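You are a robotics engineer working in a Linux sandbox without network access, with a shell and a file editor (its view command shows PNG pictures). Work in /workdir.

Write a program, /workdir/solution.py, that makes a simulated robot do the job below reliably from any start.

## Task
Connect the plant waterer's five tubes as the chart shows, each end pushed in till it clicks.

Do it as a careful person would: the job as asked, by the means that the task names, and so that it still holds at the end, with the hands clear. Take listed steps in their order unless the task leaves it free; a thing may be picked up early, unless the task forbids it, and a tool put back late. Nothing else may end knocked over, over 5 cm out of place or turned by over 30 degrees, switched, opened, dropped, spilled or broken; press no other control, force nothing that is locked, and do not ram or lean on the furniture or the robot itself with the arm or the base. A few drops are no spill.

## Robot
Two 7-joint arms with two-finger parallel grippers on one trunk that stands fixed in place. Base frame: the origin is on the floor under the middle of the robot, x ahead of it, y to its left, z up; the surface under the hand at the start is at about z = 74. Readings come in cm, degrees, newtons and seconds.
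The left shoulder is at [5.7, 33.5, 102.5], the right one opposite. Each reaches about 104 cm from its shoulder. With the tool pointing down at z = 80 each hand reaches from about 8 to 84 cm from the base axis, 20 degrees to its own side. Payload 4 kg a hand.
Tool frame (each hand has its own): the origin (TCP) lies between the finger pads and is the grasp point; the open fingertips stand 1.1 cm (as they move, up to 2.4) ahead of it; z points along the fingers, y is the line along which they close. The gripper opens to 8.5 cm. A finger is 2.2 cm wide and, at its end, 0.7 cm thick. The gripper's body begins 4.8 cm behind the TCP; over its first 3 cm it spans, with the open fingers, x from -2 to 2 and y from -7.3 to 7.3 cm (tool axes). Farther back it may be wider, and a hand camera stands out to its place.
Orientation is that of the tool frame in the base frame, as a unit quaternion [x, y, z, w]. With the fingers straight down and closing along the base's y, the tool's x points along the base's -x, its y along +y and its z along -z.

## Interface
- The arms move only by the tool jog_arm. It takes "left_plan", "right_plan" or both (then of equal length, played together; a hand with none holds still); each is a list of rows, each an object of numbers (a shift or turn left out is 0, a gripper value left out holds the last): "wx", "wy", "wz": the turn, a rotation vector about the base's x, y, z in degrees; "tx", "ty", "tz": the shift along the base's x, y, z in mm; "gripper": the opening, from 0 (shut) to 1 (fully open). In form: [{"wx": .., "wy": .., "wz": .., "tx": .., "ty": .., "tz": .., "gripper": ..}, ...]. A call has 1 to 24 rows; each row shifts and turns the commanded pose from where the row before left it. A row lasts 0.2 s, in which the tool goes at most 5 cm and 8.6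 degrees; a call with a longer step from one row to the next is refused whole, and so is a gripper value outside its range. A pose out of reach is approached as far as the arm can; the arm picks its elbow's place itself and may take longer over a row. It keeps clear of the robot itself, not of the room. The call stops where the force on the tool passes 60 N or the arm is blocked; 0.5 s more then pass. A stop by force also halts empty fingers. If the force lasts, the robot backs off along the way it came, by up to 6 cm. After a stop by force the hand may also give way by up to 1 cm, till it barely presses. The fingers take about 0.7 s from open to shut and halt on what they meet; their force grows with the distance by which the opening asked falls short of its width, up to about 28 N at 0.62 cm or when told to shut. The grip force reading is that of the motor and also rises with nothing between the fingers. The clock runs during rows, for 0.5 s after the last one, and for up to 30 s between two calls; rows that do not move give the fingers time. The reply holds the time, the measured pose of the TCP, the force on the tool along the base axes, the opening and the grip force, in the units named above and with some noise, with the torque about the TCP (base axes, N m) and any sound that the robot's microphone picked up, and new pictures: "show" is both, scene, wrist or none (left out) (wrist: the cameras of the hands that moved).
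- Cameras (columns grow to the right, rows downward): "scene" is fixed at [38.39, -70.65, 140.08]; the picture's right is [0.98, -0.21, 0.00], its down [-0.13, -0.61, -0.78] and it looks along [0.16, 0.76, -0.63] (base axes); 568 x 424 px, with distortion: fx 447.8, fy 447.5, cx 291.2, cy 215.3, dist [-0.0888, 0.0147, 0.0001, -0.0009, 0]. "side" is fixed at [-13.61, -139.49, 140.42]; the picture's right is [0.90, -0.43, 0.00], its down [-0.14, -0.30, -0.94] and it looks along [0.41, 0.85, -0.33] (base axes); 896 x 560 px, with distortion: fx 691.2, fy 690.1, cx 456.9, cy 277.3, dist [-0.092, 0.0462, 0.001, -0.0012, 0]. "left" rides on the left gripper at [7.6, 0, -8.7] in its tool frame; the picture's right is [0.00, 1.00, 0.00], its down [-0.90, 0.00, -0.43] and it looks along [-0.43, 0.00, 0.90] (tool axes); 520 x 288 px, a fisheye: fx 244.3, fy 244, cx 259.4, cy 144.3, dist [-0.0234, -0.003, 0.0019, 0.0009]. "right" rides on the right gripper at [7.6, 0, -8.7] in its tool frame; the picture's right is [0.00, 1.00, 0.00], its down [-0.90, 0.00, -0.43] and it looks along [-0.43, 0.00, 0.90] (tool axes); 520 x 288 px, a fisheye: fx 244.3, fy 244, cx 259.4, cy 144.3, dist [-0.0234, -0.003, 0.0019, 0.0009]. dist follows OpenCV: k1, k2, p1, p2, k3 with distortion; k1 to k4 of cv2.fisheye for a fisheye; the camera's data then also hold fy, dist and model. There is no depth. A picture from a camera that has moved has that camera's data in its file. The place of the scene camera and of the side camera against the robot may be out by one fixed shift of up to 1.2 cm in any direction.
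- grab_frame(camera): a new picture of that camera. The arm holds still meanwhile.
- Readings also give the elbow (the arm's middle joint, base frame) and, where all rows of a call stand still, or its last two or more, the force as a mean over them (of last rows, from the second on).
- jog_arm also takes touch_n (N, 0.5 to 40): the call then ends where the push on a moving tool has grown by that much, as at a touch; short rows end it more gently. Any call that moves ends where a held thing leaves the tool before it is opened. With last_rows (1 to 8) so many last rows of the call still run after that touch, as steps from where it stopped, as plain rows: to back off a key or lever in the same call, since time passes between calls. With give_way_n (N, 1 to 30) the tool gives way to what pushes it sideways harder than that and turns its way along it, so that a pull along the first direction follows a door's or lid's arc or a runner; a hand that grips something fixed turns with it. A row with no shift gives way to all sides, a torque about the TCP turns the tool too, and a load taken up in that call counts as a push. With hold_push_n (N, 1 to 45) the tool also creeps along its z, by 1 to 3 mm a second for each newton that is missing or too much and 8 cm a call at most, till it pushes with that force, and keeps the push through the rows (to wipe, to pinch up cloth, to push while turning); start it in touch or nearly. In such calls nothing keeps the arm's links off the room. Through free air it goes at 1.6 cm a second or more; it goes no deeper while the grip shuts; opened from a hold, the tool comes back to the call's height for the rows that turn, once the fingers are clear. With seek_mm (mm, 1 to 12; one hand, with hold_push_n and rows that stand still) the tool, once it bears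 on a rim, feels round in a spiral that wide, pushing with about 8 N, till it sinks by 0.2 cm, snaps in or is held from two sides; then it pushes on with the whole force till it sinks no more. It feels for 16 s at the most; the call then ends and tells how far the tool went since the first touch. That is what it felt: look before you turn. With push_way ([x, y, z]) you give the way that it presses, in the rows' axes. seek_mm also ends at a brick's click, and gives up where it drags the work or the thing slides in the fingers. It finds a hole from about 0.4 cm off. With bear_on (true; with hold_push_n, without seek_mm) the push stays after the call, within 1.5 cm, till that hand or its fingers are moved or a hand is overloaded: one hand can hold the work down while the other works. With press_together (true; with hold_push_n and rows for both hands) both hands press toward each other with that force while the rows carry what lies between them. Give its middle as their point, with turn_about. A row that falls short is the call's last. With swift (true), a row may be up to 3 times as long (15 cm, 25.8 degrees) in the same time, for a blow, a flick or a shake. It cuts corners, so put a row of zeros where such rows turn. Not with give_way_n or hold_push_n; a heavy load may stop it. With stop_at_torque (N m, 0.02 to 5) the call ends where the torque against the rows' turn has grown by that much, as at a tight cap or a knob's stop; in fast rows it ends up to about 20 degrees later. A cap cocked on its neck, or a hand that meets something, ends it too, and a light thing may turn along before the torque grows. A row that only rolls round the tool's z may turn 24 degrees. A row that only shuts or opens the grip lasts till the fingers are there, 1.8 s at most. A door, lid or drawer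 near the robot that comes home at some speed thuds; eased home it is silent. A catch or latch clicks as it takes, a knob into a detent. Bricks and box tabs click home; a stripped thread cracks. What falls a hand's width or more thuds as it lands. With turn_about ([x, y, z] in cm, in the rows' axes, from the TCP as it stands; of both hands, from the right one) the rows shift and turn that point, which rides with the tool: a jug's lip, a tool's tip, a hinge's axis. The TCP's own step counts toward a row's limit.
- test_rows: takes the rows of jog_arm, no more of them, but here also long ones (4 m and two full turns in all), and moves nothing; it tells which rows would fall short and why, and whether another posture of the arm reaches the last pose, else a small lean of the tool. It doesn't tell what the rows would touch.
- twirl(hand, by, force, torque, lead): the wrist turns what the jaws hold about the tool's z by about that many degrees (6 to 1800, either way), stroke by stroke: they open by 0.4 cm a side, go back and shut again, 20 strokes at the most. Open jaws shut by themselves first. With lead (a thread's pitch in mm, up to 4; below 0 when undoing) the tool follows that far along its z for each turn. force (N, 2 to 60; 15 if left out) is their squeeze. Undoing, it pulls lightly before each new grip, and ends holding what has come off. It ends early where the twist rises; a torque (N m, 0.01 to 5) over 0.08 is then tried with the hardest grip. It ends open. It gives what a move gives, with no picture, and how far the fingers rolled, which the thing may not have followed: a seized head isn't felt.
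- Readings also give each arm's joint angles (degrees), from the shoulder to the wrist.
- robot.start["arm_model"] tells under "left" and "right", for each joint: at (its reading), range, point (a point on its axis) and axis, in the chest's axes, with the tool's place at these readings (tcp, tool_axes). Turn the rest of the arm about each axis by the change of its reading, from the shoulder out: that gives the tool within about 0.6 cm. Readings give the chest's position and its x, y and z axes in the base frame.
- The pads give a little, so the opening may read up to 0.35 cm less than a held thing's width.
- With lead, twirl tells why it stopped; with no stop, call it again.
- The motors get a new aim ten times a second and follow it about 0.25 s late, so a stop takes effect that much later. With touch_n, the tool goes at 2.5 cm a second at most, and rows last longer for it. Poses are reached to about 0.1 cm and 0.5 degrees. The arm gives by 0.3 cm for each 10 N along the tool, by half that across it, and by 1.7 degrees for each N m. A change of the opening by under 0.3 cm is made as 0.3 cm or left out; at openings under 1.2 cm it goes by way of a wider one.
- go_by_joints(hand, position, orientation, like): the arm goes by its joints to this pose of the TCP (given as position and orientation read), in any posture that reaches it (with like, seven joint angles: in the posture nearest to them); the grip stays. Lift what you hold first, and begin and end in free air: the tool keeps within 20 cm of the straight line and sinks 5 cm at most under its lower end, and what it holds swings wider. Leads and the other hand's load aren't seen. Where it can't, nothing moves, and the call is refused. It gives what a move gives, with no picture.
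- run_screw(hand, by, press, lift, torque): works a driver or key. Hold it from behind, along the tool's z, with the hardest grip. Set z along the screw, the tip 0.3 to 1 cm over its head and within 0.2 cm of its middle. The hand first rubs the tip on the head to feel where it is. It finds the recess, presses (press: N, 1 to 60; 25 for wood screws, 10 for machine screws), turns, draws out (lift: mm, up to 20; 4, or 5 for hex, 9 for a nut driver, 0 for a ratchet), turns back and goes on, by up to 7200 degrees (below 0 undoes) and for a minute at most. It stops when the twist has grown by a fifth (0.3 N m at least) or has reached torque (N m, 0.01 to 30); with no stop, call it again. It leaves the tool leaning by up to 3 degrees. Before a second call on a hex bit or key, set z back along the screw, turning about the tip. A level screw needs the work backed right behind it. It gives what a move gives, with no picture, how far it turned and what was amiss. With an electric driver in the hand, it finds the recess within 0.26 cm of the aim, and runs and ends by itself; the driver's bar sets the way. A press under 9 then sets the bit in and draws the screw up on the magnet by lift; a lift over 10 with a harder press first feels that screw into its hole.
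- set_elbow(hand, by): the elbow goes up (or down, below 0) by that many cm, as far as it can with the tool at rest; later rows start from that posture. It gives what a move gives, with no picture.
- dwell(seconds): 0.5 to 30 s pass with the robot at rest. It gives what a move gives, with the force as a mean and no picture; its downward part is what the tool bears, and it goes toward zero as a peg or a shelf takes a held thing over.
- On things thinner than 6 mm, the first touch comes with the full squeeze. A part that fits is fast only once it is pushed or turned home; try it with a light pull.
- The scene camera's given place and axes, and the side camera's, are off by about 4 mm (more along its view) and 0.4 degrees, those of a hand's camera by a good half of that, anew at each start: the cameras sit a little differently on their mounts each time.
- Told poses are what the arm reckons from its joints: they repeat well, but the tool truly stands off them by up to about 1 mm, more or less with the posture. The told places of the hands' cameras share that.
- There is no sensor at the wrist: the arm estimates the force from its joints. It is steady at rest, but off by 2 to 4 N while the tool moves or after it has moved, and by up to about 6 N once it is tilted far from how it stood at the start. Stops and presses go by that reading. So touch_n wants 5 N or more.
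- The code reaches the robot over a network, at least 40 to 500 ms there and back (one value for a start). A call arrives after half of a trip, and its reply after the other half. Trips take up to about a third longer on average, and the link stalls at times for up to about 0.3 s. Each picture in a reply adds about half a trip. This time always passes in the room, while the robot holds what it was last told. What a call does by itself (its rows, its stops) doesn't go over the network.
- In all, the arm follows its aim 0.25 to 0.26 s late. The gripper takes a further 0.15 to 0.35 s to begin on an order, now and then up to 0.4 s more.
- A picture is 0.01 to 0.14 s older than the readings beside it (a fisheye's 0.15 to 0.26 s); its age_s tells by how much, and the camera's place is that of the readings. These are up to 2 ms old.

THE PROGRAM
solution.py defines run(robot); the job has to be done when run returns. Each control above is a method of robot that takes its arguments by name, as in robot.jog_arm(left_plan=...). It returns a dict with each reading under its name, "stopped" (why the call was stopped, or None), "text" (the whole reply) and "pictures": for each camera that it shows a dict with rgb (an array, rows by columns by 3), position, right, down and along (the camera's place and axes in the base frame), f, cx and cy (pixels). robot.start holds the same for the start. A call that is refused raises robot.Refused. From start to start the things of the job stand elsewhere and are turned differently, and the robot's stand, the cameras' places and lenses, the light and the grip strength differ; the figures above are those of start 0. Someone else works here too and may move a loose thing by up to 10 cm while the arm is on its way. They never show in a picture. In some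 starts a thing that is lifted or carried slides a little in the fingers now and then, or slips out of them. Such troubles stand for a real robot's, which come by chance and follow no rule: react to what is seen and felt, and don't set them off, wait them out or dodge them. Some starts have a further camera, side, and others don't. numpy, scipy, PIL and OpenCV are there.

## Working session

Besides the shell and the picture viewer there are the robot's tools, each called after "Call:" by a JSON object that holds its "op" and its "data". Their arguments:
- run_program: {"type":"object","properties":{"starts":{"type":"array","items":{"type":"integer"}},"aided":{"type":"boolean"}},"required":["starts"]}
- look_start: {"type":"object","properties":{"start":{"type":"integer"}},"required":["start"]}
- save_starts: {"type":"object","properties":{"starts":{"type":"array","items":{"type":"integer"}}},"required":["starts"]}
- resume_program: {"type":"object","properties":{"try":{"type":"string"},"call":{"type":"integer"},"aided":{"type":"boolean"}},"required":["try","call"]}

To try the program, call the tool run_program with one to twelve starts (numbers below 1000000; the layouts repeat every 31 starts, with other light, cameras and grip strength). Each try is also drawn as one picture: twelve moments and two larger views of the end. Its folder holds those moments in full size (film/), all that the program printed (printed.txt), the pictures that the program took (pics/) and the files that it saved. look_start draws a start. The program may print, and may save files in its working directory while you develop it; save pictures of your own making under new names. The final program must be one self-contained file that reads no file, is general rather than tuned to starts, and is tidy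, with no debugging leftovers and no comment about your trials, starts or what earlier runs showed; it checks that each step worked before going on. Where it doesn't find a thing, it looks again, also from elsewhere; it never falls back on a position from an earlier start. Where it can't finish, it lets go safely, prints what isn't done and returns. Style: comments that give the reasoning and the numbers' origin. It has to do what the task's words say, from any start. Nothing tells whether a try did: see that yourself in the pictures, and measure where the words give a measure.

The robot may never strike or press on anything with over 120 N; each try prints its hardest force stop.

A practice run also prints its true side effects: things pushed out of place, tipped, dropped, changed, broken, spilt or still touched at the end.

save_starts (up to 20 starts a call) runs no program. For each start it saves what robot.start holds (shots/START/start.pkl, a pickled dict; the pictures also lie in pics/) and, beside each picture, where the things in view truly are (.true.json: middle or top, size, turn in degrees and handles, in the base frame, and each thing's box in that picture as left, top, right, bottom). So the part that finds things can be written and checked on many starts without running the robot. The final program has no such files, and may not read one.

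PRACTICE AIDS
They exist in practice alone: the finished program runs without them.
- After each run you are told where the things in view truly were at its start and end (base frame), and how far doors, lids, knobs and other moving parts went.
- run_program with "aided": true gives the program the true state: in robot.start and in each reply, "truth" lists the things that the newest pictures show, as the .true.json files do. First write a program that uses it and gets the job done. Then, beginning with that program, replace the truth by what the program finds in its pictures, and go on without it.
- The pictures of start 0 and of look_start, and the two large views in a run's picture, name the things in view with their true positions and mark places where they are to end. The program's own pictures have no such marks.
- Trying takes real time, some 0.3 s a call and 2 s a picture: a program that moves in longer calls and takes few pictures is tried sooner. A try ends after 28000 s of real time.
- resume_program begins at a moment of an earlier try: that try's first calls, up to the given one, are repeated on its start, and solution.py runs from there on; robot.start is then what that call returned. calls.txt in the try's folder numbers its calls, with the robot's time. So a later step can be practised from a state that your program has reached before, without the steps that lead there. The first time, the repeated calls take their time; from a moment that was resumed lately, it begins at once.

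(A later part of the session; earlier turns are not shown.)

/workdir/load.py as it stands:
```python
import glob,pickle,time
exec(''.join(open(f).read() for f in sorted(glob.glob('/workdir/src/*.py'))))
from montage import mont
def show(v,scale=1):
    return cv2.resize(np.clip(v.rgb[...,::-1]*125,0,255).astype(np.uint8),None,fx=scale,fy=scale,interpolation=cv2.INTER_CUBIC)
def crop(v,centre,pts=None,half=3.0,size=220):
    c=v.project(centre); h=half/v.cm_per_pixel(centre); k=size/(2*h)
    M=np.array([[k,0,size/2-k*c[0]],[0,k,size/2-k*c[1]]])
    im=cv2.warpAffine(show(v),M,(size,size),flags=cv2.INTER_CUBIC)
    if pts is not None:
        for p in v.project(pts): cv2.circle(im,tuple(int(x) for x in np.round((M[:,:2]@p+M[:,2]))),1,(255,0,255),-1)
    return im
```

```bash
cd /workdir && cat src/d_task.py dev.py
```

```text
# ---------------------------------------------------------------------------- the job

# The chart: each tube's port on the pump, the part and port at its far end, and the hand that
# serves the pump. The other hand comes from its own side, so the inner ports go first.
CHART = {"red": ("1", "trough", "ROCKET", "right"), "yellow": ("2", "trough", "PARSLEY", "right"),
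         "green": ("4", "trough", "OREGANO", "left"), "blue": ("3", "trough", "CHARD", "left"),
         "black": ("IN", "tank", "TANK", "right")}

SLANT = 35.0
ST1, ST2 = (50, 0), (47, -2)
SURVEY = (38, 16, 109.0)
HOLD = np.array([0.15, 0.0, 1.95])
ACROSS = Plug([0, 0, 2.0], -X)
LEVEL = np.array([heading(a) for a in range(0, 360, 10)])
LYING = TABLE + BARREL_R


def slant_pose(plug, azimuth, slant=SLANT):
    out = unit(heading(azimuth) - heading(azimuth) @ plug.axis * plug.axis)
    cos, sin = np.cos(np.radians(slant)), np.sin(np.radians(slant))
    x, z = sin * plug.axis + cos * out, cos * plug.axis - sin * out
    axes = np.column_stack([x, np.cross(z, x), z])
    return plug.place - axes @ HOLD, axes


def shifted(pose, offset):
    """The pose moved along its own axes."""
    return pose[0] + pose[1] @ offset, pose[1]


class Job(Rig):
    def __init__(self, robot):
        super().__init__(robot)
        self.parts = make_parts()
        self.todo = list(CHART)
        self.colour = self.near = self.far = None

    def choose(self, colour):
        self.colour = colour
        self.near = self.left if CHART[colour][3] == "left" else self.right
        self.far = self.other(self.near)

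    def home(self, arm):
        return 180 - 5 * arm.side if arm is self.near else 92 * arm.side

    def survey(self):
        shots = {arm: [] for arm in self.arms}
        for arm in self.arms:
            self.travel(arm, (np.array([38, 16 * arm.side, 109.0]), tool_axes(180)), FULL_OPENING)
        for x, tilt in ((38, 0), (45, 22)):
            self.move({arm: (np.array([x, 16 * arm.side, 109.0]), tool_axes(180, tilt)) for arm in self.arms})
            for arm in self.arms:
                shots[arm].append((self.bare_look(arm), arm.pose))
                arm.grey = shots[arm][0][0].grey
        views = []
        for arm in self.arms:
            arm.mount, share = find_mount(*zip(*shots[arm]))
            dbg('mount', arm.mount, share)
            for view, (place, axes) in shots[arm]:
                view.eye += axes @ arm.mount
                for corners in finger_bodies(FULL_OPENING):
                    view.hide(place + corners @ axes.T)
                views.append(view)
        pump = self.parts["pump"]
        score, pump.place, pump.yaw = pump.match(views, (25, -25), (65, 25))
        dbg('pump', score, pump.place, pump.yaw)
        for name, low, high in (("trough", (5, -16), (24, 8)), ("tank", (3, 10), (27, 36))):
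            part = self.parts[name]
            score, part.place, part.yaw = part.match(views, pump.place[:2] + low, pump.place[:2] + high)
            dbg(name, score, part.place, part.yaw)

    def park(self, arm):
        self.travel(arm, (np.array([42, 27 * arm.side, 114.0]), tool_axes(self.home(arm), 20)), FULL_OPENING)

    def look_over(self, arm):
        middle = self.parts["pump"].place * [1, 1, 0] + [0, 20 * arm.side, LYING]
        self.travel(arm, (middle + [-9, 0, 28], tool_axes(180)), FULL_OPENING)
        return self.look(arm), middle

    def next_tube(self):
        arm = self.right if self.todo[0] in ("red", "yellow") else self.left
        view, middle = self.look_over(arm)
        places = grid(middle - [22, 16, 0], middle + [18, 16, 0], 0.15).reshape(-1, 3)
        found = {c: find_plugs([view], c, places, LEVEL, 3) for c in self.todo}
        found = {c: plugs for c, plugs in found.items() if plugs and plugs[0].score > 0.6}
        if not found:
            raise Mishap("no plug in sight")
        under = {c: lies_under(view, c, [o for o in found if o != c], places - 0.3 * Z) if len(found) > 1 else 0
                 for c in found}
        dbg('found', {c: [(p.place[:2], round(p.score, 2), round(crowding(view, p), 2)) for p in found[c]] for c in found}, under)
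        colour = min(found, key=lambda c: max(under[c], 0.45))
        self.choose(colour)
        return arm, max(found[colour], key=lambda p: min(p.score, 0.9) - 1.5 * crowding(view, p))

    def pick_up(self, arm, plug):
        self.park(self.other(arm))
        pose, views = (plug.place + 2.0 * Z, tool_axes(azimuth_of(-plug.axis))), []
        self.travel(arm, shifted(pose, [0, 0, -24]), 2.8)
        for side in (2.5, -2.5):
            self.move({arm: shifted(pose, [0, side, -8])})
            views.append(self.look(arm))
        plugs = find_plugs(views, self.colour, grid(plug.place - [1.5, 1.5, 0.4], plug.place + [1.5, 1.5, 1.6], 0.15),
                           directions(plug.axis, 30, 8), 1)
        if not plugs:
            raise Mishap("the plug isn't where it was")
        plug = refine_plug(views, self.colour, plugs[0])
        if plug.place[2] < LYING + 0.25:
            plug = refine_plug(views, self.colour, Plug([*plugs[0].place[:2], LYING], plug.axis), (0.6, 0.6, 0.03))
        dbg('near', plugs[0].score, plug.place, plug.axis, plug.score, 'true', true_near(self.colour, plug.place))
        pose = np.r_[plug.place[:2], max(plug.place[2] - 0.3, LYING) + 2.0], tool_axes(azimuth_of(-plug.axis))
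        self.move({arm: shifted(pose, [0, 0, -2.5])})
        self.move({arm: pose}, speed=0.5, touch_n=12)
        self.grip(arm, 0)
        dbg('picked', state(arm), true_held(self.colour, arm))
        if not 1.2 < arm.opening < 1.6:
            self.grip(arm, 2.8)
            raise Mishap("the fingers missed the plug")
        arm.held = ACROSS
        self.move({arm: shifted(pose, [0, 0, -26])}, speed=3)
        self.travel(arm, (np.array([46, 21 * arm.side, 119.0]), tool_axes(azimuth_of(-plug.axis), 10, 100 * arm.side)))

    def hanging_pose(self, holder):
        """The holder's pose, the point around which the free plug then hangs, and the way from
        there back toward the holder."""
        taker = self.other(holder)
        if holder.held is ACROSS:
            back = self.home(taker) - 90 * holder.side
            below = np.array([ST1[0], ST1[1] * holder.side, 102.5]) if taker is self.far else np.array([52.0, 4 * holder.side, 102.5])
            return (below + 9.2 * heading(back) + 18.8 * Z, tool_axes(back + 180, 30, back)), below, back
        back = self.home(holder) + 10 * np.sign(wrap(self.home(taker) - self.home(holder)))
        below = np.array([ST2[0], ST2[1] * taker.side, 102.5]) - 4.4 * heading(self.home(taker))
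        return (below + 7.6 * heading(back) + 15 * Z, tool_axes(back, -3)), below, back

    def take_hanging(self, arm):
        holder, azimuth, views = self.other(arm), self.home(arm), []
        pose, below, back = self.hanging_pose(holder)
        if dist(pose[0], holder.place) > 1:
            self.travel(holder, pose)
        self.check_grips()
        for side in (4, -4):
            self.travel(arm, shifted((below + 10.8 * heading(azimuth) + 10 * Z, tool_axes(azimuth, SLANT)), [0, side, 0]), FULL_OPENING)
            if side > 0:
                self.wait(2.0)
            views.append(self.look(arm))
        dbg('viewed', state(*self.arms), true_held(self.colour, holder))
        self.check_grips()
        box = 4.5 + 3 * abs(heading(azimuth))
        plugs = find_plugs(views, self.colour, grid(below - box, below + box, 0.22), directions(0.32 * heading(back) - Z, 25, 8), 1)
        if not plugs:
            raise Mishap("the hanging plug isn't in sight")
        plug = refine_plug(views, self.colour, plugs[0])
        dbg('hanging', below, plugs[0].score, plug.place, plug.axis, plug.score, 'true', true_near(self.colour, plug.place))
        pose, views = slant_pose(plug, azimuth), []
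        for side in (-2.5, 2.5):
            self.move({arm: shifted(pose, [0, side, -6.5])})
            views.append(self.look(arm))
        plugs = find_plugs(views, self.colour, grid(plug.place - 1.2, plug.place + 1.2, 0.15), directions(plug.axis, 15, 5), 1)
        if not plugs:
            raise Mishap("the hanging plug has moved")
        plug = refine_plug(views, self.colour, plugs[0])
        dbg('close', plugs[0].score, plug.place, plug.axis, plug.score, 'true', true_near(self.colour, plug.place))
        pose = slant_pose(plug, azimuth)
        self.move({arm: shifted(pose, [0, 0, -5])}, opening={arm: 4.0})
        self.move({arm: pose}, speed=1.5)
        again = refine_plug([self.look(arm)], self.colour, plug, (0.5, 0.5, 0.5), 0.05)
        dbg('between', again.place - plug.place, again.score, 'true', true_near(self.colour, plug.place) - plug.place)
        held = arm.to_tool(plug)
        self.grip(arm, 0)
        arm.held = Plug(held.place * [1, 0, 1], held.axis * [1, 0, 1])
        dbg('took', state(arm), arm.held.place, 'true', true_held(self.colour, arm))
        self.check_grips()

    def let_hang(self, arm):
        holder = self.other(arm)
        pose, below, _ = self.hanging_pose(holder)
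        out = heading(self.home(arm))
        self.move({holder: pose, arm: (below + 11.5 * out + 5 * Z, arm.axes)}, speed=2, may_unwind=False)
        dbg('swap', state(*self.arms), true_held(self.colour, holder))
        self.check_grips()
        self.grip(arm, FULL_OPENING)
        arm.held = None
        clear = below + 16 * out + 12 * Z + (8 * arm.side * Y if arm is self.near else 0)
        self.move({arm: (clear, arm.axes)})

    def check_grips(self):
        for arm in self.arms:
            if arm.held and not 1.2 < arm.opening < 1.6:
                arm.held = None
                raise Mishap(f"the plug slipped from the {arm.name} hand")

    def over_port(self, arm, port, height, back=0.0):
        azimuth = 180 + self.parts["pump"].yaw if arm is self.near else 85 * arm.side
        axes = tool_axes(azimuth, SLANT)
        axis = axes @ arm.held.axis
        axes = turn(np.cross(axis, -Z), angle_between(axis, -Z)) @ axes
        return port + height * Z + back * heading(azimuth) - axes @ arm.held.tip, axes

    def plug_in(self):
        inlet, part, outlet, _ = CHART[self.colour]
        ports = {self.far: self.parts[part].port(outlet), self.near: self.parts["pump"].port(inlet)}
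        self.move({arm: self.over_port(arm, port, 100 - port[2], 1.5) for arm, port in ports.items()}, speed=2, may_unwind=False)
        dbg('over', state(*self.arms), *[true_held(self.colour, a) for a in self.arms])
        self.check_grips()
        for arm in ports:
            self.look(arm)
        views = {arm: [] for arm in ports}
        for side in (2, -2):
            self.move({arm: shifted(self.over_port(arm, port, 3.5, 1.5), [0, side, 0]) for arm, port in ports.items()},
                      speed=2, may_unwind=False)
            for arm in ports:
                views[arm].append(self.look(arm))
        for arm in ports:
            place, share = find_port(views[arm], ports[arm], 1.5)
            dbg('port', ports[arm], place, share)
            ports[arm] = place
        for height in (1.0, 0.3, 0.3):
            self.move({arm: self.over_port(arm, port, height) for arm, port in ports.items()}, speed=1, may_unwind=False)
        dbg('hover', state(*self.arms), *[true_held(self.colour, a) for a in self.arms])
        self.check_grips()
        for arm, port in ports.items():
            self.push_home(arm, port)
        for arm in ports:
            self.grip(arm, 3.0)
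            arm.held = None
        self.move({arm: shifted(arm.pose, [0, 0, -6]) for arm in ports}, speed=1.5)
        self.move({arm: (np.r_[arm.place[:2], 104.0], tool_axes(lean_and_spin(arm.axes)[1], 25)) for arm in ports})

    def push_home(self, arm, port):
        clicks, rest = self.clicks, arm.force[2]
        for attempt in range(3):
            self.jog({arm: [{"tz": -2.0}] * 16}, touch_n=23)
            dbg('pushed', arm.name, arm.to_room(arm.held).tip - port, arm.force, rest, self.clicks - clicks, true_held(self.colour, arm))
            for _ in range(3):
                if arm.force[2] - rest > 5:
                    self.jog({arm: [{"tz": 0.2 * (arm.force[2] - rest - 2)}] * 3 + [{}, {}]})
                    dbg('eased', arm.to_room(arm.held).tip - port, arm.force)
            self.check_grips()
            if self.clicks > clicks:
                return
            self.jog({arm: [{}] * 4}, hold_push_n=12, seek_mm=6, push_way=[0, 0, -1])
            dbg('sought', arm.to_room(arm.held).tip - port, arm.force)
        raise Mishap("the plug didn't click")

    def connect(self):
        while True:
            holders = [arm for arm in self.arms if arm.held]
            if not holders:
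                self.pick_up(*self.next_tube())
            elif len(holders) == 1:
                self.take_hanging(self.other(holders[0]))
            elif any(arm.held is ACROSS for arm in holders):
                self.let_hang(next(arm for arm in holders if arm.held is ACROSS))
            else:
                self.plug_in()
                self.todo.remove(self.colour)
                dbg('DONE', self.colour)
                self.move({arm: (np.array([44, 25 * arm.side, 112.0]), tool_axes(lean_and_spin(arm.axes)[1])) for arm in self.arms})
                return


def run(robot):
    job = Job(robot)
    job.survey()
    while job.todo:
        job.connect()


import pickle, time as _time, traceback
class Spy:
    def __init__(s, robot):
        s._r=robot; s.start=robot.start; s.Refused=robot.Refused; s.log=[('start',{},robot.start)]; s.truth=robot.start.get('truth',[]); s.t=0
    def __getattr__(s,n):
        f=getattr(s._r,n)
        def g(**k):
            r=f(**k); s.log.append((n,k,r)); s.truth=r.get('truth',s.truth); s.t=r.get('time_s',s.t)
            snd=[l for l in r['text'].split('\n') if not l.startswith(('left_','right_','chest','time_s','taken','stopped')) and 'joints allow' not in l]
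            if n!='test_rows' and (r.get('stopped') or snd): print(f'   [{len(s.log)-1} {s.t}]',n,'stopped:',r.get('stopped'),'|',snd)
            return r
        return g
    def ends(s,col): return [t for t in s.truth if t['name']==col+' tube connector']
    def save(s): pickle.dump(s.log,open('log.pkl','wb'))
np.set_printoptions(precision=2,suppress=True,linewidth=220)
SPY=None
def dbg(*a):
    print(f'[{len(SPY.log)-1} {SPY.t:.0f}s]',*[round(x,2) if isinstance(x,float) else x for x in a])
def true_near(col,p):
    E=SPY.ends(col)
    return np.array(min((e['centre'] for e in E),key=lambda c:dist(c,p))) if E else np.full(3,np.nan)
def true_held(col,arm): return (true_near(col,arm.place)-arm.place)@arm.axes
def state(*arms): return ' | '.join(f'{a.name[0]} {a.place} F{a.force} w{a.opening} q{a.joints.round().astype(int)}' for a in arms)
_run=run
def run(robot):
    global SPY
    SPY=spy=Spy(robot); t0=_time.time()
    try: _run(spy)
    except Exception: print(traceback.format_exc())
    finally: spy.save(); print('.'+' '*2950); print('real',round(_time.time()-t0),'sim',spy.t,'calls',len(spy.log)-1)
```

```bash
cd /workdir && cat src/b_vision.py
```

```text
# ---------------------------------------------------------------------------- seeing

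class View:
    """One picture of a hand's fisheye camera, balanced so that the table is (1, 1, 1)."""

    def __init__(self, picture, grey=None, shift=0.0):
        self.eye = np.array(picture["position"], float) + shift
        self.axes = np.array([picture[k] for k in ("right", "down", "along")], float)
        self.focal = np.array([picture["f"], picture["fy"]], float)
        self.middle = np.array([picture["cx"], picture["cy"]], float)
        self.lens = np.array(picture["dist"], float)
        self.rgb = picture["rgb"].astype(np.float32)
        # The lens's round rim cuts off the corners, about 255 px from the middle.
        rows, cols = np.indices(self.rgb.shape[:2])
        self.free = (np.hypot(cols - self.middle[0], rows - self.middle[1]) < 250).astype(np.float32)
        self.grey = self.table_colour() if grey is None else grey
        self.rgb /= self.grey.astype(np.float32)
        self.masks = {}

    def table_colour(self):
        """The table fills most of what lies before the robot, so the median is its colour."""
        spots = grid([34, -35, TABLE], [60, 35, TABLE], 1.0).reshape(-1, 3)
        colours = self.at(self.rgb, spots[self.sees(spots)])
        return np.median(colours, axis=0) if len(colours) > 50 else np.median(self.rgb, axis=(0, 1))

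    def project(self, points):
        p = (np.asarray(points, float) - self.eye) @ self.axes.T
        r = np.hypot(p[..., 0], p[..., 1]) + 1e-12
        t = np.arctan2(r, p[..., 2])
        s = t * np.polyval(np.r_[self.lens[::-1], 1], t * t) / r
        return p[..., :2] * s[..., None] * self.focal + self.middle

    def cm_per_pixel(self, point):
        return dist(point, self.eye) / self.focal[0]

    @staticmethod
    def sample(image, pixels):
        """The image's values at pixels of any shape; 0 outside of it."""
        flat = pixels.reshape(-1, 2).astype(np.float32)
        padded = np.zeros((len(flat) // 1024 + 1, 1024, 2), np.float32)
        padded.reshape(-1, 2)[:len(flat)] = np.clip(flat, -9, 9999)
        values = cv2.remap(image, padded, None, cv2.INTER_LINEAR)
        return values.reshape(-1, *image.shape[2:])[:len(flat)].reshape(pixels.shape[:-1] + image.shape[2:])

    def at(self, image, points):
        return self.sample(image, self.project(points))

    def sees(self, points):
        return self.at(self.free, points) > 0.5

    def hide(self, corners):
        """Marks the outline of a convex body, such as a finger, as showing nothing."""
        outline = cv2.convexHull(np.clip(self.project(corners), -2000, 2000).astype(np.int32))
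        cv2.fillConvexPoly(self.free, outline, 0)

    def blurred(self, image, point, cm):
        return cv2.GaussianBlur(image, (0, 0), max(cm / self.cm_per_pixel(point), 0.5))

    def mask(self, colour):
        """How far each pixel has this tube's colour, from 0 to 1."""
        if colour not in self.masks:
            rgb = cv2.GaussianBlur(self.rgb, (0, 0), 0.7)
            # The added 0.06 keeps the grain of dark pixels from passing for colour.
            tint = (rgb + 0.06) / (rgb + 0.06).sum(-1, keepdims=True) - 1 / 3
            depth = np.linalg.norm(tint, axis=-1) + 1e-6
            if colour == "black":
                # A black barrel has 0.2 to 0.5 of the table's brightness.
                mask = ramp(rgb.max(-1), 0.72, 0.48) * ramp(depth, 0.11, 0.06)
            else:
                hue = np.array(HUES[colour]) - 1 / 3
                off = np.degrees(np.arccos(np.clip(tint @ unit(hue) / depth, -1, 1)))
                # The trough's terracotta is only some 13 degrees of hue from the red.
                near, far = (7, 15) if colour == "red" else (14, 26)
                mask = ramp(depth / np.linalg.norm(hue), 0.22, 0.55) * ramp(off, far, near)
            self.masks[colour] = (mask * self.free).astype(np.float32)
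        return self.masks[colour]

    def strength(self, colour):
        """Like mask, but linear in the pixels' values, so that blur doesn't shift its edges."""
        way = -np.ones(3) / 3 if colour == "black" else unit(np.array(HUES[colour]) - 1 / 3)
        return (self.rgb @ way).astype(np.float32)

    def contrast(self, colour):
        """Falls by 1 or more from a tube to what is behind it. For black that is a ratio of 1.6
        in brightness, which also tells it from the tank's dark lid."""
        if colour == "black":
            return -2.1 * np.log(cv2.GaussianBlur(self.rgb, (0, 0), 0.7).max(-1) + 0.05)
        return 1.4 * self.mask(colour)

    def edges(self, image, points, outward, reach, signed):
        """Looks for an edge across each point, up to reach pixels either way.

        Gives the edges' pixels, their normals and their steepness. With signed, only an edge
        counts at which the image falls outward.
        """
        pixels = self.project(points)
        across = unit(np.cross(outward, points - self.eye))
        along = self.project(points + 0.1 * across) - pixels
        normal = unit(along[:, ::-1] * [1, -1])
        normal *= np.sign((normal * (self.project(points + 0.1 * outward) - pixels)).sum(1))[:, None]
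        steps = np.arange(-reach - 1, reach + 1.01, 0.25)
        spots = (pixels[:, None, None] + steps[:, None, None] * normal[:, None, None]
                 + np.array([-1, 0, 1])[:, None] * along[:, None, None])
        slope = -4 * ndimage.gaussian_filter1d(self.sample(image, spots).mean(2), 3, axis=1, order=1)
        slope = np.maximum(slope, 0) if signed else np.linalg.norm(slope, axis=-1)
        peaks = (slope[:, 1:-1] >= slope[:, :-2]) & (slope[:, 1:-1] > slope[:, 2:])
        rating = slope[:, 1:-1] * peaks * np.exp(-(steps[1:-1] / reach) ** 2) * (abs(steps[1:-1]) <= reach)
        k, i = rating.argmax(1) + 1, np.arange(len(points))
        before, top, after = slope[i, k - 1], slope[i, k], slope[i, k + 1]
        shift = steps[k] + 0.125 * np.clip((after - before) / (2 * top - before - after + 1e-9), -1, 1)
        shown = (self.sample(self.free, spots[:, [0, -1], 1]).min(1) > 0.5) & (rating.max(1) > 0)
        return pixels + shift[:, None] * normal, normal, top * shown


def fit_outline(views, images, outline, guess, prior, signed, reaches):
    """Moves a model till its outline lies on the edges of all views.

    outline(view, parameters) gives points and their outward directions; prior(parameters) gives
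    further residuals. Returns the parameters and the share of the outline that met an edge.
    """
    x = np.append(guess, 0.0)       # the last one: by how many pixels blur swells the outline
    for reach in reaches:
        found = [v.edges(im, *outline(v, x[:-1]), reach, signed) for v, im in zip(views, images)]
        steep = np.concatenate([f[2] for f in found])
        weight = np.minimum(steep / max(np.percentile(steep, 60), 0.02), 1)

        def misses(y):
            return np.concatenate([((v.project(outline(v, y[:-1])[0]) - pixels) * normal).sum(1) + y[-1]
                                   for v, (pixels, normal, _) in zip(views, found)])

        for _ in range(2):          # edges are good to about 0.5 px; strays lose their weight
            trust = weight / np.sqrt(1 + (misses(x) / (0.35 * reach)) ** 2) / 0.5
            x = least_squares(lambda y: np.r_[misses(y) * trust, prior(y[:-1]), y[-1] / 0.3], x,
                              diff_step=1e-5, max_nfev=8).x
    return x[:-1], float(np.mean((abs(misses(x)) < 1.0) & (weight > 0.3)))


class Plug:
    """A plug's place and axis, and how well it matched."""

    def __init__(self, place, axis, score=0.0):
        self.place, self.axis, self.score = np.array(place, float), unit(axis), score

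    @property
    def tip(self):
        return self.place + (BARREL_HALF + SPIGOT) * self.axis


def plug_outline(view, place, axis):
    """Points on the edges between a barrel's colour and the rest, and their outward directions."""
    side = unit(np.cross(axis, place - view.eye))
    near = np.cross(axis, side)
    near *= np.sign(near @ (view.eye - place))
    points, outward = [], []
    flanks = [(s, BARREL_R) for s in (-1.0, -0.6, -0.2, 0.2, 0.6, 1.0)]
    # The tube leaves the cone straight, and the longer base makes the axis more exact.
    flanks += [(s, TUBE_R) for s in (-2.4, -2.8, -3.2, -3.6)]
    for s, r in flanks:
        for sign in (1, -1):
            points.append(place + s * axis + sign * r * side)
            outward.append(sign * side)
    # An end that faces away shows its rim's near half. On an end that faces the camera the
    # colour ends at the far half of the rim, and at the near half of the cone's foot.
    for end in (1, -1):
        middle = place + end * RIM * axis
        facing = end * axis @ (view.eye - middle) > 0
        if not facing:
            arcs = [(BARREL_R, 1, t) for t in (-0.5, -0.35, -0.15, 0.15, 0.35, 0.5)]
        elif end == 1:
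            arcs = [(BARREL_R, -1, t) for t in (-0.55, -0.48, -0.4, 0.4, 0.48, 0.55)]
        else:
            arcs = [(CONE_R, 1, t) for t in (-0.3, -0.2, -0.07, 0.07, 0.2, 0.3)]
        for r, half, t in arcs:
            points.append(middle + t * side + half * np.sqrt(r * r - t * t) * near)
            outward.append(end * axis)
    return np.array(points), np.array(outward)


def plug_scores(view, colour, places, axes):
    """How like a plug each place looks with each axis; about 1 for a clean one, 0 for none."""
    ray = unit(places - view.eye)[:, None]
    cos = (ray * axes).sum(-1, keepdims=True)
    along, sin = unit(axes - cos * ray), np.sqrt(1 - cos ** 2)
    # Where the barrel's colour ends in the picture, ahead and behind, and where the tube's begins.
    front = BARREL_HALF * sin + 0.8 * BARREL_R * abs(cos)
    back = -BARREL_HALF * sin + CONE_R * cos
    tube = -(BARREL_HALF + CONE) * sin - 0.3
    pixels = view.project(places)[:, None]
    slopes = np.stack([view.project(places + 0.1 * e) - pixels[:, 0] for e in (X, Y, Z)], 1) * 10
    along, side = along @ slopes, np.cross(ray, along) @ slopes
    mask, contrast = view.mask(colour), view.contrast(colour)

    def at(image, s, t):
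        return view.sample(image, pixels + s * along + t * side)

    # Each pair is a spot on the plug or its tube and one just off it.
    pairs = [((k * sin, 0.45 * t), (k * sin, 0.98 * t)) for k in (-0.9, 0, 0.9) for t in (1, -1)]
    pairs += [((front - 0.35, 0.3 * t), (front + 0.35, 0.5 * t)) for t in (1, -1)]
    pairs += [((back + 0.35, 0.2 * t), (back - 0.35, 0.2 * t)) for t in (1, -1)]
    pairs += [((tube - k, 0), (tube - k, 0.6 * t)) for k in (0.1, 1.0) for t in (1, -1)]
    edges = np.mean([np.clip(at(contrast, *on) - at(contrast, *off), -1, 1) for on, off in pairs], axis=0)
    inside = np.mean([at(mask, k * sin, 0) for k in (-0.5, 0.2, 0.9)], axis=0)
    return edges - 0.5 * (1 - inside)


def refine_plug(views, colour, plug, slack=(0.6, 0.6, 0.6), lean=0.3, frame=np.eye(3)):
    """Fits a plug to the edges. slack (cm, along frame's columns) and lean (rad) say how far
    off the given plug may be."""
    def outline(view, x):
        return plug_outline(view, x[:3], unit(x[3:]))

    def prior(x):
        return np.r_[(x[:3] - plug.place) @ frame / slack, (x[3:] - plug.axis) / lean]

    first = max(2.5, 0.3 / views[0].cm_per_pixel(plug.place))
    x, share = fit_outline(views, [v.strength(colour) for v in views], outline,
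                           np.r_[plug.place, plug.axis], prior, True, (first, 2.5, 1.8))
    return Plug(x[:3], x[3:], share)


def find_plugs(views, colour, places, axes, most=2):
    """The plugs of this colour among the places and axes on offer, the likeliest first."""
    places = places.reshape(-1, 3)
    middle = places.mean(0)
    # Blurred by half a barrel's radius, a barrel stays over 0.6 and a tube falls under it.
    thick = np.array([v.at(v.blurred(v.mask(colour), middle, 0.35), places) for v in views])
    broad = np.array([v.at(v.blurred(v.mask(colour), middle, 1.5), places) for v in views])
    rating = np.where(thick.min(0) > 0.5, (thick - broad).mean(0), 0)
    best = np.argsort(-rating)[:max(60000 // len(axes), 300)]
    places = places[best[rating[best] > 0.1]]
    if not len(places):
        return []
    scores = np.mean([plug_scores(v, colour, places, axes) for v in views], axis=0)
    plugs = []
    while len(plugs) < most and scores.max() > 0.42:
        i, k = np.unravel_index(scores.argmax(), scores.shape)
        plugs.append(Plug(places[i], axes[k], float(scores[i, k])))
        # Another plug may touch this one, but can't overlap it.
        off = places - places[i]
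        lengthwise = off @ axes[k]
        scores[(abs(lengthwise) < 2.4) & (np.linalg.norm(off - lengthwise[:, None] * axes[k], axis=1) < 1.25)] = 0
    return plugs


def lies_under(view, colour, others, spots):
    """How clearly another tube crosses over this one: its colour shows in a gap of this one's line."""
    def thin(name):
        """Only lines count, so that the dark floor isn't taken for the black tube."""
        return view.mask(name) * ramp(view.blurred(view.mask(name), spots.mean(0), 1.2), 0.62, 0.45)

    own = thin(colour)
    cover = np.max([view.at(thin(name), spots) for name in others], axis=0) * (1 - view.at(own, spots))
    spots, cover = spots[cover > 0.4], cover[cover > 0.4]
    if not len(spots):
        return 0.0
    ways = np.array([heading(a) for a in range(0, 180, 6)])
    # Half the gap is 0.5 cm at a square crossing, and more at a shallow one or under a plug.
    lines = [np.min([view.at(own, spots[:, None] + sign * (gap + step) * ways)
                     for sign in (1, -1) for step in (0, 0.4, 0.8)], axis=0).max(1) for gap in (0.5, 0.9, 1.4)]
    return float(np.minimum(np.max(lines, axis=0), cover).max())


def crowding(view, plug):
    """The share of the two fingers' footprints beside a lying plug that isn't bare table."""
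    side = unit(np.cross(Z, plug.axis))
    spots = np.array([plug.place + s * plug.axis + sign * t * side - 0.3 * Z for sign in (1, -1)
                      for s in np.linspace(-1.2, 1.2, 9) for t in np.linspace(1.1, 2.3, 6)])
    tubes = np.max([view.at(view.mask(name), spots) for name in (*HUES, "black")], axis=0)
    colours = view.at(view.rgb, spots)
    tinted = ramp(np.ptp(colours, axis=1) / (colours.mean(1) + 0.1), 0.2, 0.4)
    return float(np.max([tubes, tinted, ramp(colours.mean(1), 1.35, 1.55)], axis=0).mean())


def pad_outline():
    """Points on the edges of the fully open pads, in the tool's frame, and the way in which the
    picture gets lighter across them. Each pad is a grey plate with a dark facing; the sizes are
    means over many pictures."""
    y, tip, foot, half = FULL_OPENING / 2, 1.1, -2.43, 0.975
    edges = (([half, y, tip], [half, y + 0.6, tip], Z, 4), ([half, y, tip], [-half, y, tip], -Y, 6),
             ([-half, y, tip], [-half, y, foot], -Y, 8), ([half, y + 0.28, tip], [half, y + 0.28, foot], Y, 8),
             ([half, y + 0.28, foot], [half, y + 0.75, foot], Z, 3))
    points, lighter = [], []
    for start, end, way, count in edges:
        for t in np.linspace(0.2, 0.8, count):
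            point = start + t * np.subtract(end, start)
            across = unit(np.cross(np.subtract(end, start), point - CAMERA))
            for mirror in ([1, 1, 1], [1, -1, 1]):
                points.append(point * mirror)
                lighter.append(across * np.sign(across @ way) * mirror)
    return np.array(points), np.array(lighter)


def find_mount(views, poses):
    """How far a hand's camera sits off its told place, in the tool's frame, going by where the
    open pads appear. The error is often 3 mm, which is too much for a grip on a plug."""
    points, lighter = pad_outline()
    images = [-np.log(view.rgb.mean(-1) + 0.15) for view in views]
    poses = dict(zip(views, poses))

    def outline(view, shift):
        place, axes = poses[view]
        return place + (points - shift) @ axes.T, lighter @ axes.T

    shifts, scores = grid([-0.8] * 3, [0.8] * 3, 0.1).reshape(-1, 3), 0
    for view, image in zip(views, images):
        spots, ways = outline(view, shifts[:, None])
        steps = view.at(image, spots - 0.1 * ways) - view.at(image, spots + 0.1 * ways)
        scores = scores + np.clip(steps, -0.3, 0.3).mean(1)
    return fit_outline(views, images, outline, shifts[scores.argmax()], lambda x: x / 0.3, True, (3, 2, 1.5))


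def port_outline(view, place):
    """Points on a port's rim and mouth, and their outward directions."""
    angles = np.radians(np.r_[np.arange(0, 360, 15), np.arange(0, 360, 30)])
    outward = np.stack([np.cos(angles), np.sin(angles), 0 * angles], -1)
    return place + outward * np.r_[[BOSS_R] * 24, [MOUTH_R] * 12][:, None], outward


def find_port(views, guess, within, slack=0.25):
    """A port's place within so many cm of the guess, and the share of its outline that shows.
    slack (cm) is how far off the guess's height may be."""
    places = grid(guess - [within, within, 0], guess + [within, within, 0], 0.07).reshape(-1, 3)
    scores = 0
    for view in views:
        ring, outward = port_outline(view, np.zeros(3))
        # The foot of the boss and its flanks tell the top's rim from the foot's.
        toward = unit((view.eye - guess) * [1, 1, 0])
        front = np.flatnonzero(outward[:24] @ toward > 0.2)[::2]
        flanks = np.cross(Z, toward) * np.array([[1], [-1], [1], [-1]])
        ring = np.r_[ring, ring[front] - BOSS_HEIGHT * Z, BOSS_R * flanks - np.outer([0.4, 0.4, 0.8, 0.8], Z)]
        outward = np.r_[outward, outward[front], flanks]
        along = view.project(guess + ring + 0.1 * np.cross(outward, Z)) - view.project(guess + ring)
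        normal = unit(along[:, ::-1] * [1, -1])
        light = view.blurred(np.sqrt(view.rgb[..., 2].copy()), guess, 0.07)
        slopes = np.dstack([cv2.Sobel(light, -1, 1, 0), cv2.Sobel(light, -1, 0, 1)]) / 8
        across = abs((view.at(slopes, places[:, None] + ring) * normal).sum(-1))
        # Steepness per cm, capped so that one strong edge can't outweigh a whole faint ring.
        scores = scores + np.minimum(across / view.cm_per_pixel(guess), 0.3).mean(1)
    coarse = places[scores.argmax()]

    def prior(x):
        return (x - coarse) / [1.0, 1.0, slack]

    return fit_outline(views, [v.rgb for v in views], port_outline, coarse, prior, False, (2.5, 2.0, 1.5))


class Part:
    """The pump, the trough or the tank: how it looks from above, and where it stands.

    Its own axes are u (away from the robot) and v (to the left), from the middle of its ports.
    """

    def __init__(self, ports, top, face, body, shade, marks):
        self.ports = ports          # each port's v
        self.top = top              # height of the ports' tops
        self.face = face            # height of the face they stand on
        self.body = body            # least u, greatest u and half the length along v
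        self.shade = shade          # brightness of the face, and of the ports
        self.marks = marks          # patches on the face: u, v, half sizes, brightness
        self.place, self.yaw = None, 0.0

    def to_room(self, points):
        return np.asarray(points, float) @ turn(Z, self.yaw).T + self.place * [1, 1, 0]

    def port(self, name):
        return self.to_room([0, self.ports[name], self.top])

    def template(self, yaw, step):
        """The part from above, how much each spot of that counts, and the picture's half size.
        The walls hide the table beside the face, so the rim counts little."""
        u0, u1, half = self.body
        size = step * np.ceil(np.array([max(-u0, u1) + 1.5, half + 1.5, 0]) / step)
        u, v, _ = np.moveaxis(grid(-size, size, step)[:, :, 0] @ turn(Z, yaw), -1, 0)
        outside = np.maximum(np.maximum(u0 - u, u - u1), abs(v) - half)
        image = np.where(outside < 0, self.shade[0], 1.0)
        for mu, mv, du, dv, shade in self.marks:
            image[(abs(u - mu) < du) & (abs(v - mv) < dv)] = shade
        weight = np.select([outside < 0, outside < 1.5], [1, 0.25], 0)
        for pv in self.ports.values():
            image[np.hypot(u, v - pv) < BOSS_R] = self.shade[1]
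            weight[np.hypot(u, v - pv) < 2 * BOSS_R] = 3
        return cv2.GaussianBlur(image.astype(np.float32), (0, 0), 1.0), weight.astype(np.float32), size

    def match(self, views, low, high, yaws=range(-45, 46, 3)):
        """The best correlation of the template with a map of the face's plane, between two
        corners: score, place and yaw. What the fingers hide is left out."""
        step, best = 0.3, (0.0, None, 0.0)
        height = (self.top + self.face) / 2
        margin = np.array([8.7, self.body[2] + 1.8, 0])
        spots = grid([*low, height] - margin, [*high, height] + margin, step)[:, :, 0]
        for view in views:
            seen = view.sees(spots).astype(np.float32)
            image = np.minimum(view.at(view.rgb[..., 2].copy(), spots), 1.7)
            for yaw in yaws:
                template, weight, size = self.template(yaw, step)
                n, a, b, aa, bb, ab = (cv2.matchTemplate(seen * image ** p, weight * template ** q, cv2.TM_CCORR)
                                       for p, q in ((0, 0), (1, 0), (0, 1), (2, 0), (0, 2), (1, 1)))
                n = np.maximum(n, 1)
                spread = np.maximum(aa - a * a / n, 0.003 * n) * np.maximum(bb - b * b / n, 0.003 * n)
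                scores = (ab - a * b / n) / np.sqrt(spread) * ramp(n / weight.sum(), 0.2, 0.85)
                i, k = np.unravel_index(scores.argmax(), scores.shape)
                if scores[i, k] > best[0]:
                    best = (float(scores[i, k]), spots[i, k] + size, float(yaw))
        return best


def make_parts():
    """Sizes as measured in rectified close pictures; brightness is that against the table."""
    pump = dict(zip(("IN", "1", "2", "3", "4"), 3.82 * np.array([2, 1, 0, -1, -2])))
    trough = dict(zip(("PARSLEY", "ROCKET", "OREGANO", "CHARD"), 8.25 * np.array([1.5, 0.5, -0.5, -1.5])))
    return {
        "pump": Part(pump, 79.6, 78.4, (-5.3, 2.6, 10.0), (1.6, 0.9),
                     [(-3.0, v, 0.8, 0.5, 1.1) for v in pump.values()]),
        "trough": Part(trough, 81.8, 80.6, (-4.3, 6.8, 17.0), (0.25, 1.3),
                       [(-2.9, v, 1.1, 3.5, 1.4) for v in trough.values()]),
        "tank": Part({"TANK": 0.0}, 85.2, 84.0, (-5.7, 4.6, 5.7), (0.45, 1.3), [(-3.2, 0, 0.7, 2.4, 0.9)]),
    }
```

View /workdir/start0/pics/000_scene.png

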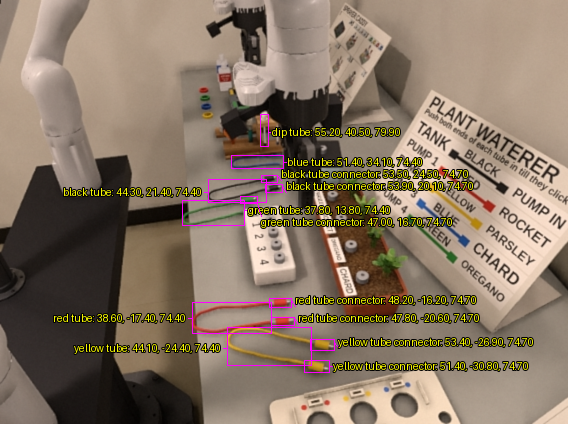

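```bash
cd /workdir && cat kin.py && cat e7.py && cat pr.sh && cat t22.py && cat truth.py && ls runs runs/011*/
```

```text
"""Kinematic stand-in: runs the job's motions with the joint model, true plug places and a rod model."""
import sys, glob, pickle
exec(''.join(open(f).read() for f in sorted(glob.glob('/workdir/src/*.py'))))
from truth import truth
import rod
np.set_printoptions(precision=0,suppress=True,linewidth=200)
def dbg(*a): pass
def state(*a): pass
def true_held(*a): pass
def true_near(c,p): return p
def caps(a,q):
    p,ax,pts,_=a.forward(q); out=[]
    def seg(u,v,r,n=6):
        for t in np.linspace(0,1,n): out.append(np.r_[u+t*(v-u),r])
    seg(pts[1],pts[3],5,9); seg(pts[3],pts[5],4.8,8); seg(pts[5],p-14*ax[:,2],4.5)
    for y in(-3,3): seg(p+ax@[0,y,-5],p+ax@[0,y,-11],3,3); out.append(np.r_[p+ax@[-4.5,y,-12.5],2.2])
    seg(p+ax@[0,0,1],p+ax@[0,0,-3],2,3); out.append(np.r_[p+ax@[8.4,0,-9.7],2.7])
    return np.array(out)
class Fake:
    class Refused(Exception): pass
    def __init__(s,n,verbose):
        s.start=pickle.load(open(f'shots/{n}/start.pkl','rb')); s.A={k:Arm(k,s.start) for k in('left','right')}; s.t=0; s.v=verbose; s.notes=[]; s.gbj=0
        for a in s.A.values(): a.place,a.axes=a.forward(a.joints)[:2]; a.goal=a.pose
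    def gap(s):
        a,b=[caps(x,x.joints) for x in s.A.values()]
        return (np.linalg.norm(a[:,None,:3]-b[None,:,:3],axis=-1)-a[:,None,3]-b[None,:,3]).min()
    def reply(s,text=''):
        r={'text':text,'stopped':None,'time_s':s.t}
        for k,a in s.A.items():
            r.update({k+'_position':a.place,k+'_orientation':Rotation.from_matrix(a.axes).as_quat(),k+'_joint angles':a.joints,k+'_contact_force':[0,0,0],k+'_width':a.opening})
        return r
    def where(s):
        f=sys._getframe(); out=[]
        while f:
            if f.f_code.co_name in dir(Job) and f.f_code.co_name not in('call','jog','move','connect'): out.append(f'{f.f_code.co_name}:{f.f_lineno}')
            f=f.f_back
        return (s.job.colour or '')+' '+'<'.join(out[:3])
    def note(s,kind,who,q2,g,miss,extra=''):
        bad=q2<8 or g<1.0 or miss>0.3
        line=f'{s.where()} {kind} '+' '.join(f'{a.name[0]}{a.place} q{a.joints} out {a.elbow_out(a.joints):.0f}' for a in who)+f' q2min {q2:.0f} gap {g:.1f} miss {miss:.1f} {extra}'
        if s.v>1 or (bad or kind=='gbj') and s.v: print(('!! ' if bad else '   ')+line)
        if bad: s.notes.append(line)
    def jog_arm(s,left_plan=None,right_plan=None,**o):
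        plans={s.A[k]:p for k,p in(('left',left_plan),('right',right_plan)) if p}; q2,g,miss=99,99,0
        n=len(next(iter(plans.values()))); text=''
        if o.get('touch_n',0)>20: s.t+=3; return s.reply('heard: snap')
        for i in range(n):
            for a,rows in plans.items():
                w=rows[i]
                if 'gripper' in w: a.opening=max(w['gripper']*8.5,1.39)
                goal=(a.place+np.array([w.get(c,0) for c in('tx','ty','tz')])/10,Rotation.from_rotvec([w.get(c,0) for c in('wx','wy','wz')],degrees=True).as_matrix()@a.axes)
                a.joints=a.follow(Leg(a.pose,goal))[0]; p,ax=a.forward(a.joints)[:2]; a.place,a.axes=goal
                miss=max(miss,dist(p,goal[0])+20*Rotation.from_matrix(ax@goal[1].T).magnitude()); q2=min(q2,a.joints[1])
            if i%2 or i==n-1: g=min(g,s.gap())
        s.t+=0.2*n+0.8
        if n>2: s.note('jog',plans,q2,g,miss)
        return s.reply(text)
    def go_by_joints(s,hand,position,orientation,like):
        a=s.A[hand]; q0=a.joints; q1=np.array(like); g=99; P=[]
        for t in np.linspace(0,1,12):
            a.joints=q0+t*(q1-q0); g=min(g,s.gap()); P.append(a.forward(a.joints)[0])
        P=np.array(P); dev=np.linalg.norm(P-np.linspace(P[0],P[-1],12),axis=1).max()
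        a.place,a.axes=np.array(position),Rotation.from_quat(orientation).as_matrix(); p,ax=a.forward(q1)[:2]
        s.t+=2+abs(q1-q0).max()/22; s.gbj+=1
        s.note('gbj',[a],q1[1],g,dist(p,a.place),f'dev {dev:.0f} low {P[:,2].min()-min(P[0,2],P[-1,2]):.1f} dq {q1-q0}')
        return s.reply()
    def dwell(s,seconds): s.t+=seconds; return s.reply()
class Sim(Job):
    def survey(self):
        for a in self.arms: self.travel(a,(np.array([SURVEY[0],SURVEY[1]*a.side,SURVEY[2]]),tool_axes(180)),FULL_OPENING)
        self.move({a:(a.place+7*X,tool_axes(180,22)) for a in self.arms})
        g=np.mean([p.place for p in self.lying['green']],0); P=np.array([np.clip(g[0],36,53),g[1]-15,79]); r=self.rng
        for n,off,yaw in(('pump',(0,0,0),8),('trough',(14,-4,0),8),('tank',(14,24,0),20)):
            self.parts[n].place=P+off+r.uniform(-2,2,3)*(n!='pump'); self.parts[n].yaw=r.uniform(-yaw,yaw)
    def look(self,arm): self.looker=arm; return None
    def next_tube(self):
        c=self.todo[0]; arm=self.right if c in('red','yellow') else self.left
        self.look_over(arm); self.choose(c); self.sign=self.rng.choice([1,-1]); self.hung=None
        return arm,self.lying[c][self.rng.integers(2)]
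def fake_find(views,colour,places,axes,most=2):
    job=JOB; holder=[a for a in job.arms if a.held]
    if not holder: return [Plug(places.reshape(-1,3).mean(0)*[1,1,0]+[0,0,74.7],axes.mean(0)*[1,1,0],1)]
    h=holder[0]; p=h.to_room(h.held)
    toward=job.sign*h.axes[:,1] if h.held is ACROSS else h.axes@job.U
    P,pl,F=rod.hang(p.place,p.axis,toward,(70.3,97.1,0.7))
    if h.held is ACROSS: job.U=F[:,1]@slant_pose(pl,job.home(job.other(h)))[1]
    return [Plug(pl.place,pl.axis,1)]
find_plugs=fake_find
def refine_plug(views,colour,plug,*a,**k): return plug
def find_port(views,guess,*a,**k): return guess,1.0
def sim(n,verbose=1,todo=None):
    global JOB
    f=Fake(n,verbose); JOB=f.job=job=Sim(f); job.rng=np.random.default_rng(n); T=truth(n)
    job.lying={c:[Plug(t['centre'],heading(t['yaw']+90)) for t in T if t['name']==c+' tube connector'] for c in CHART}
    for c in CHART:
        while len(job.lying[c])<2: job.lying[c].append(job.lying[c][0] if job.lying[c] else Plug([48,25 if c in('black','blue','green') else -25,74.7],X))
    if todo: job.todo=todo
    job.survey()
    while job.todo: job.connect()
    print('start',n,'time',round(f.t),'gbj',f.gbj,'bad',len(f.notes),flush=True)
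    if not verbose:
        for l in f.notes: print('   ',l)
if __name__=='__main__':
    for n in eval(sys.argv[1]): sim(n,int(sys.argv[2]),sys.argv[3].split(',') if len(sys.argv)>3 else None)
def run(robot):
    global SPY
    SPY=spy=Spy(robot); job=Rig(spy); L,R=job.arms
    try:
        job.move({R:(R.place+[-0.35,0,0],R.axes)},speed=0.2)
        job.jog({R:[{'tz':-1.5}]*11+[{}]*3}); job.jog({R:[{'tz':2.0}]*5})
        for a in (L,R): job.grip(a,3)
        job.move({a:shifted(a.pose,[0,0,-7]) for a in (L,R)}); job.move({a:(a.place+12*Z,a.axes) for a in (L,R)})
        job.move({L:(np.array([45,30,105.]),L.axes)})
        def probe(port,u,v,az):
            p=np.r_[port,0]+turn(Z,-2)@[u,v,0]; ax=tool_axes(az)
            job.move({R:(p+(88+2.4)*Z,ax)}); r=job.move({R:(p+(82.6+2.4)*Z,ax)},speed=0.5,touch_n=7); z=R.place[2]-2.4; d=R.place-p
            job.move({R:(p+(88+2.4)*Z,ax)}); return '%.1f%s'%(z,'' if r['stopped'] else '-')
        job.move({R:(np.array([52,-22,104.]),tool_axes(180))},opening={R:0.01}); job.look(R)
        job.travel(R,(np.array([57,-22,104.]),tool_axes(270))); job.look(R)
        O,C=(57.5,-14.05),(57.2,-22.3)
        job.move({R:(np.r_[C,92],tool_axes(270))})
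        print('CHARD v=0',[(u,probe(C,u,0,270)) for u in(0.6,1.1,1.6,2.1,2.6,4,5.5,6.5,7.5)])
        print('CHARD v=2.5',[(u,probe(C,u,2.5,270)) for u in(1.1,1.6,2.1,2.6,3.1)])
        print('CHARD u=4',[(v,probe(C,4,v,270)) for v in(-3.5,-3,-2.5,-2,2,2.5,3,3.5)])
        print('OREG v=0',[(u,probe(O,u,0,270)) for u in(1.1,1.6,2.1,2.6,4)])
        print('label',[(u,probe(C,u,0,270)) for u in(-2,-3,-4)])
        print([t for t in spy.truth if 'trough' in t['name']])
    except Exception: print(traceback.format_exc())
    spy.save(); print(' '*3000)
#!/bin/bash
# pr.sh RUN [grep pattern]
grep -v '^ *$' runs/$1/printed.txt | grep -E "${2:-.}" | cut -c1-${W:-250}
from load import *
import sys
np.set_printoptions(precision=2,suppress=True,linewidth=200)
log=pickle.load(open(f'runs/{sys.argv[1]}/log.pkl','rb')); col=sys.argv[2]
for i in range(int(sys.argv[3]),min(int(sys.argv[4])+1,len(log))):
    n,k,r=log[i]
    if 'left_position' not in r: continue
    who=[a for a in('left','right') if a+'_plan' in k]
    for a in who:
        p=np.array(r[a+'_position']); E=[t for t in r['truth'] if t['name']==col+' tube connector']
        e=min(E,key=lambda t:dist(t['centre'],p)) if E else {}
        print(i,a[0],p,np.array(r[a+'_contact_force']),np.array(r[a+'_ft_torque']),e.get('centre'),'tilt',e.get('tilt'),[(t['name'][:6],t['centre'],t['yaw']) for t in r['truth'] if t['name'] in('herb trough','drip pump')],[l for l in r['text'].split('\n') if l.startswith('heard')],(r['stopped'] or '')[:18])
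import json,glob,pickle
def truth(s):
    T={}
    for c in ['scene','side','left','right']:
        try: d=json.load(open(f'shots/{s}/pics/000_{c}.true.json'))
        except: continue
        for t in d['things']:
            T[(t['name'],tuple(t['centre']))]=t
    return list(T.values())
if __name__=='__main__':
    for s in range(34):
        T=truth(s)
        d=pickle.load(open(f'shots/{s}/start.pkl','rb'))
        print(s, d['left_position'], d['right_position'], list(d['pictures']), sorted(set(t['name'] for t in T if 'tube' not in t['name'])))
        for col in ['black','red','yellow','blue','green']:
            print('   ',col,[(t['centre'],t['yaw'],t['tilt']) for t in T if t['name']==col+' tube connector'])
runs:
003_start4
004_start2
005_start2
006_start13
006_start14
006_start19
006_start25
006_start3
006_start9
007_start0
007_start2
007_start6
008_start0
008_start2
008_start6
009_start2
010_start0
010_start14
010_start2
010_start6
011_start0
011_start14
011_start2
011_start5
011_start6
011_start8
012_start6
013_start6
014_start6

runs/011_start0/:
calls.txt
film
film.png
log.pkl
pics
printed.txt
solution.py

runs/011_start14/:
calls.txt
film
film.png
log.pkl
pics
printed.txt
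solution.py

runs/011_start2/:
calls.txt
film
film.png
log.pkl
pics
printed.txt
solution.py

runs/011_start5/:
calls.txt
film
film.png
log.pkl
pics
printed.txt
solution.py

runs/011_start6/:
calls.txt
film
film.png
log.pkl
pics
printed.txt
solution.py

runs/011_start8/:
calls.txt
film
film.png
log.pkl
pics
printed.txt
solution.py
```

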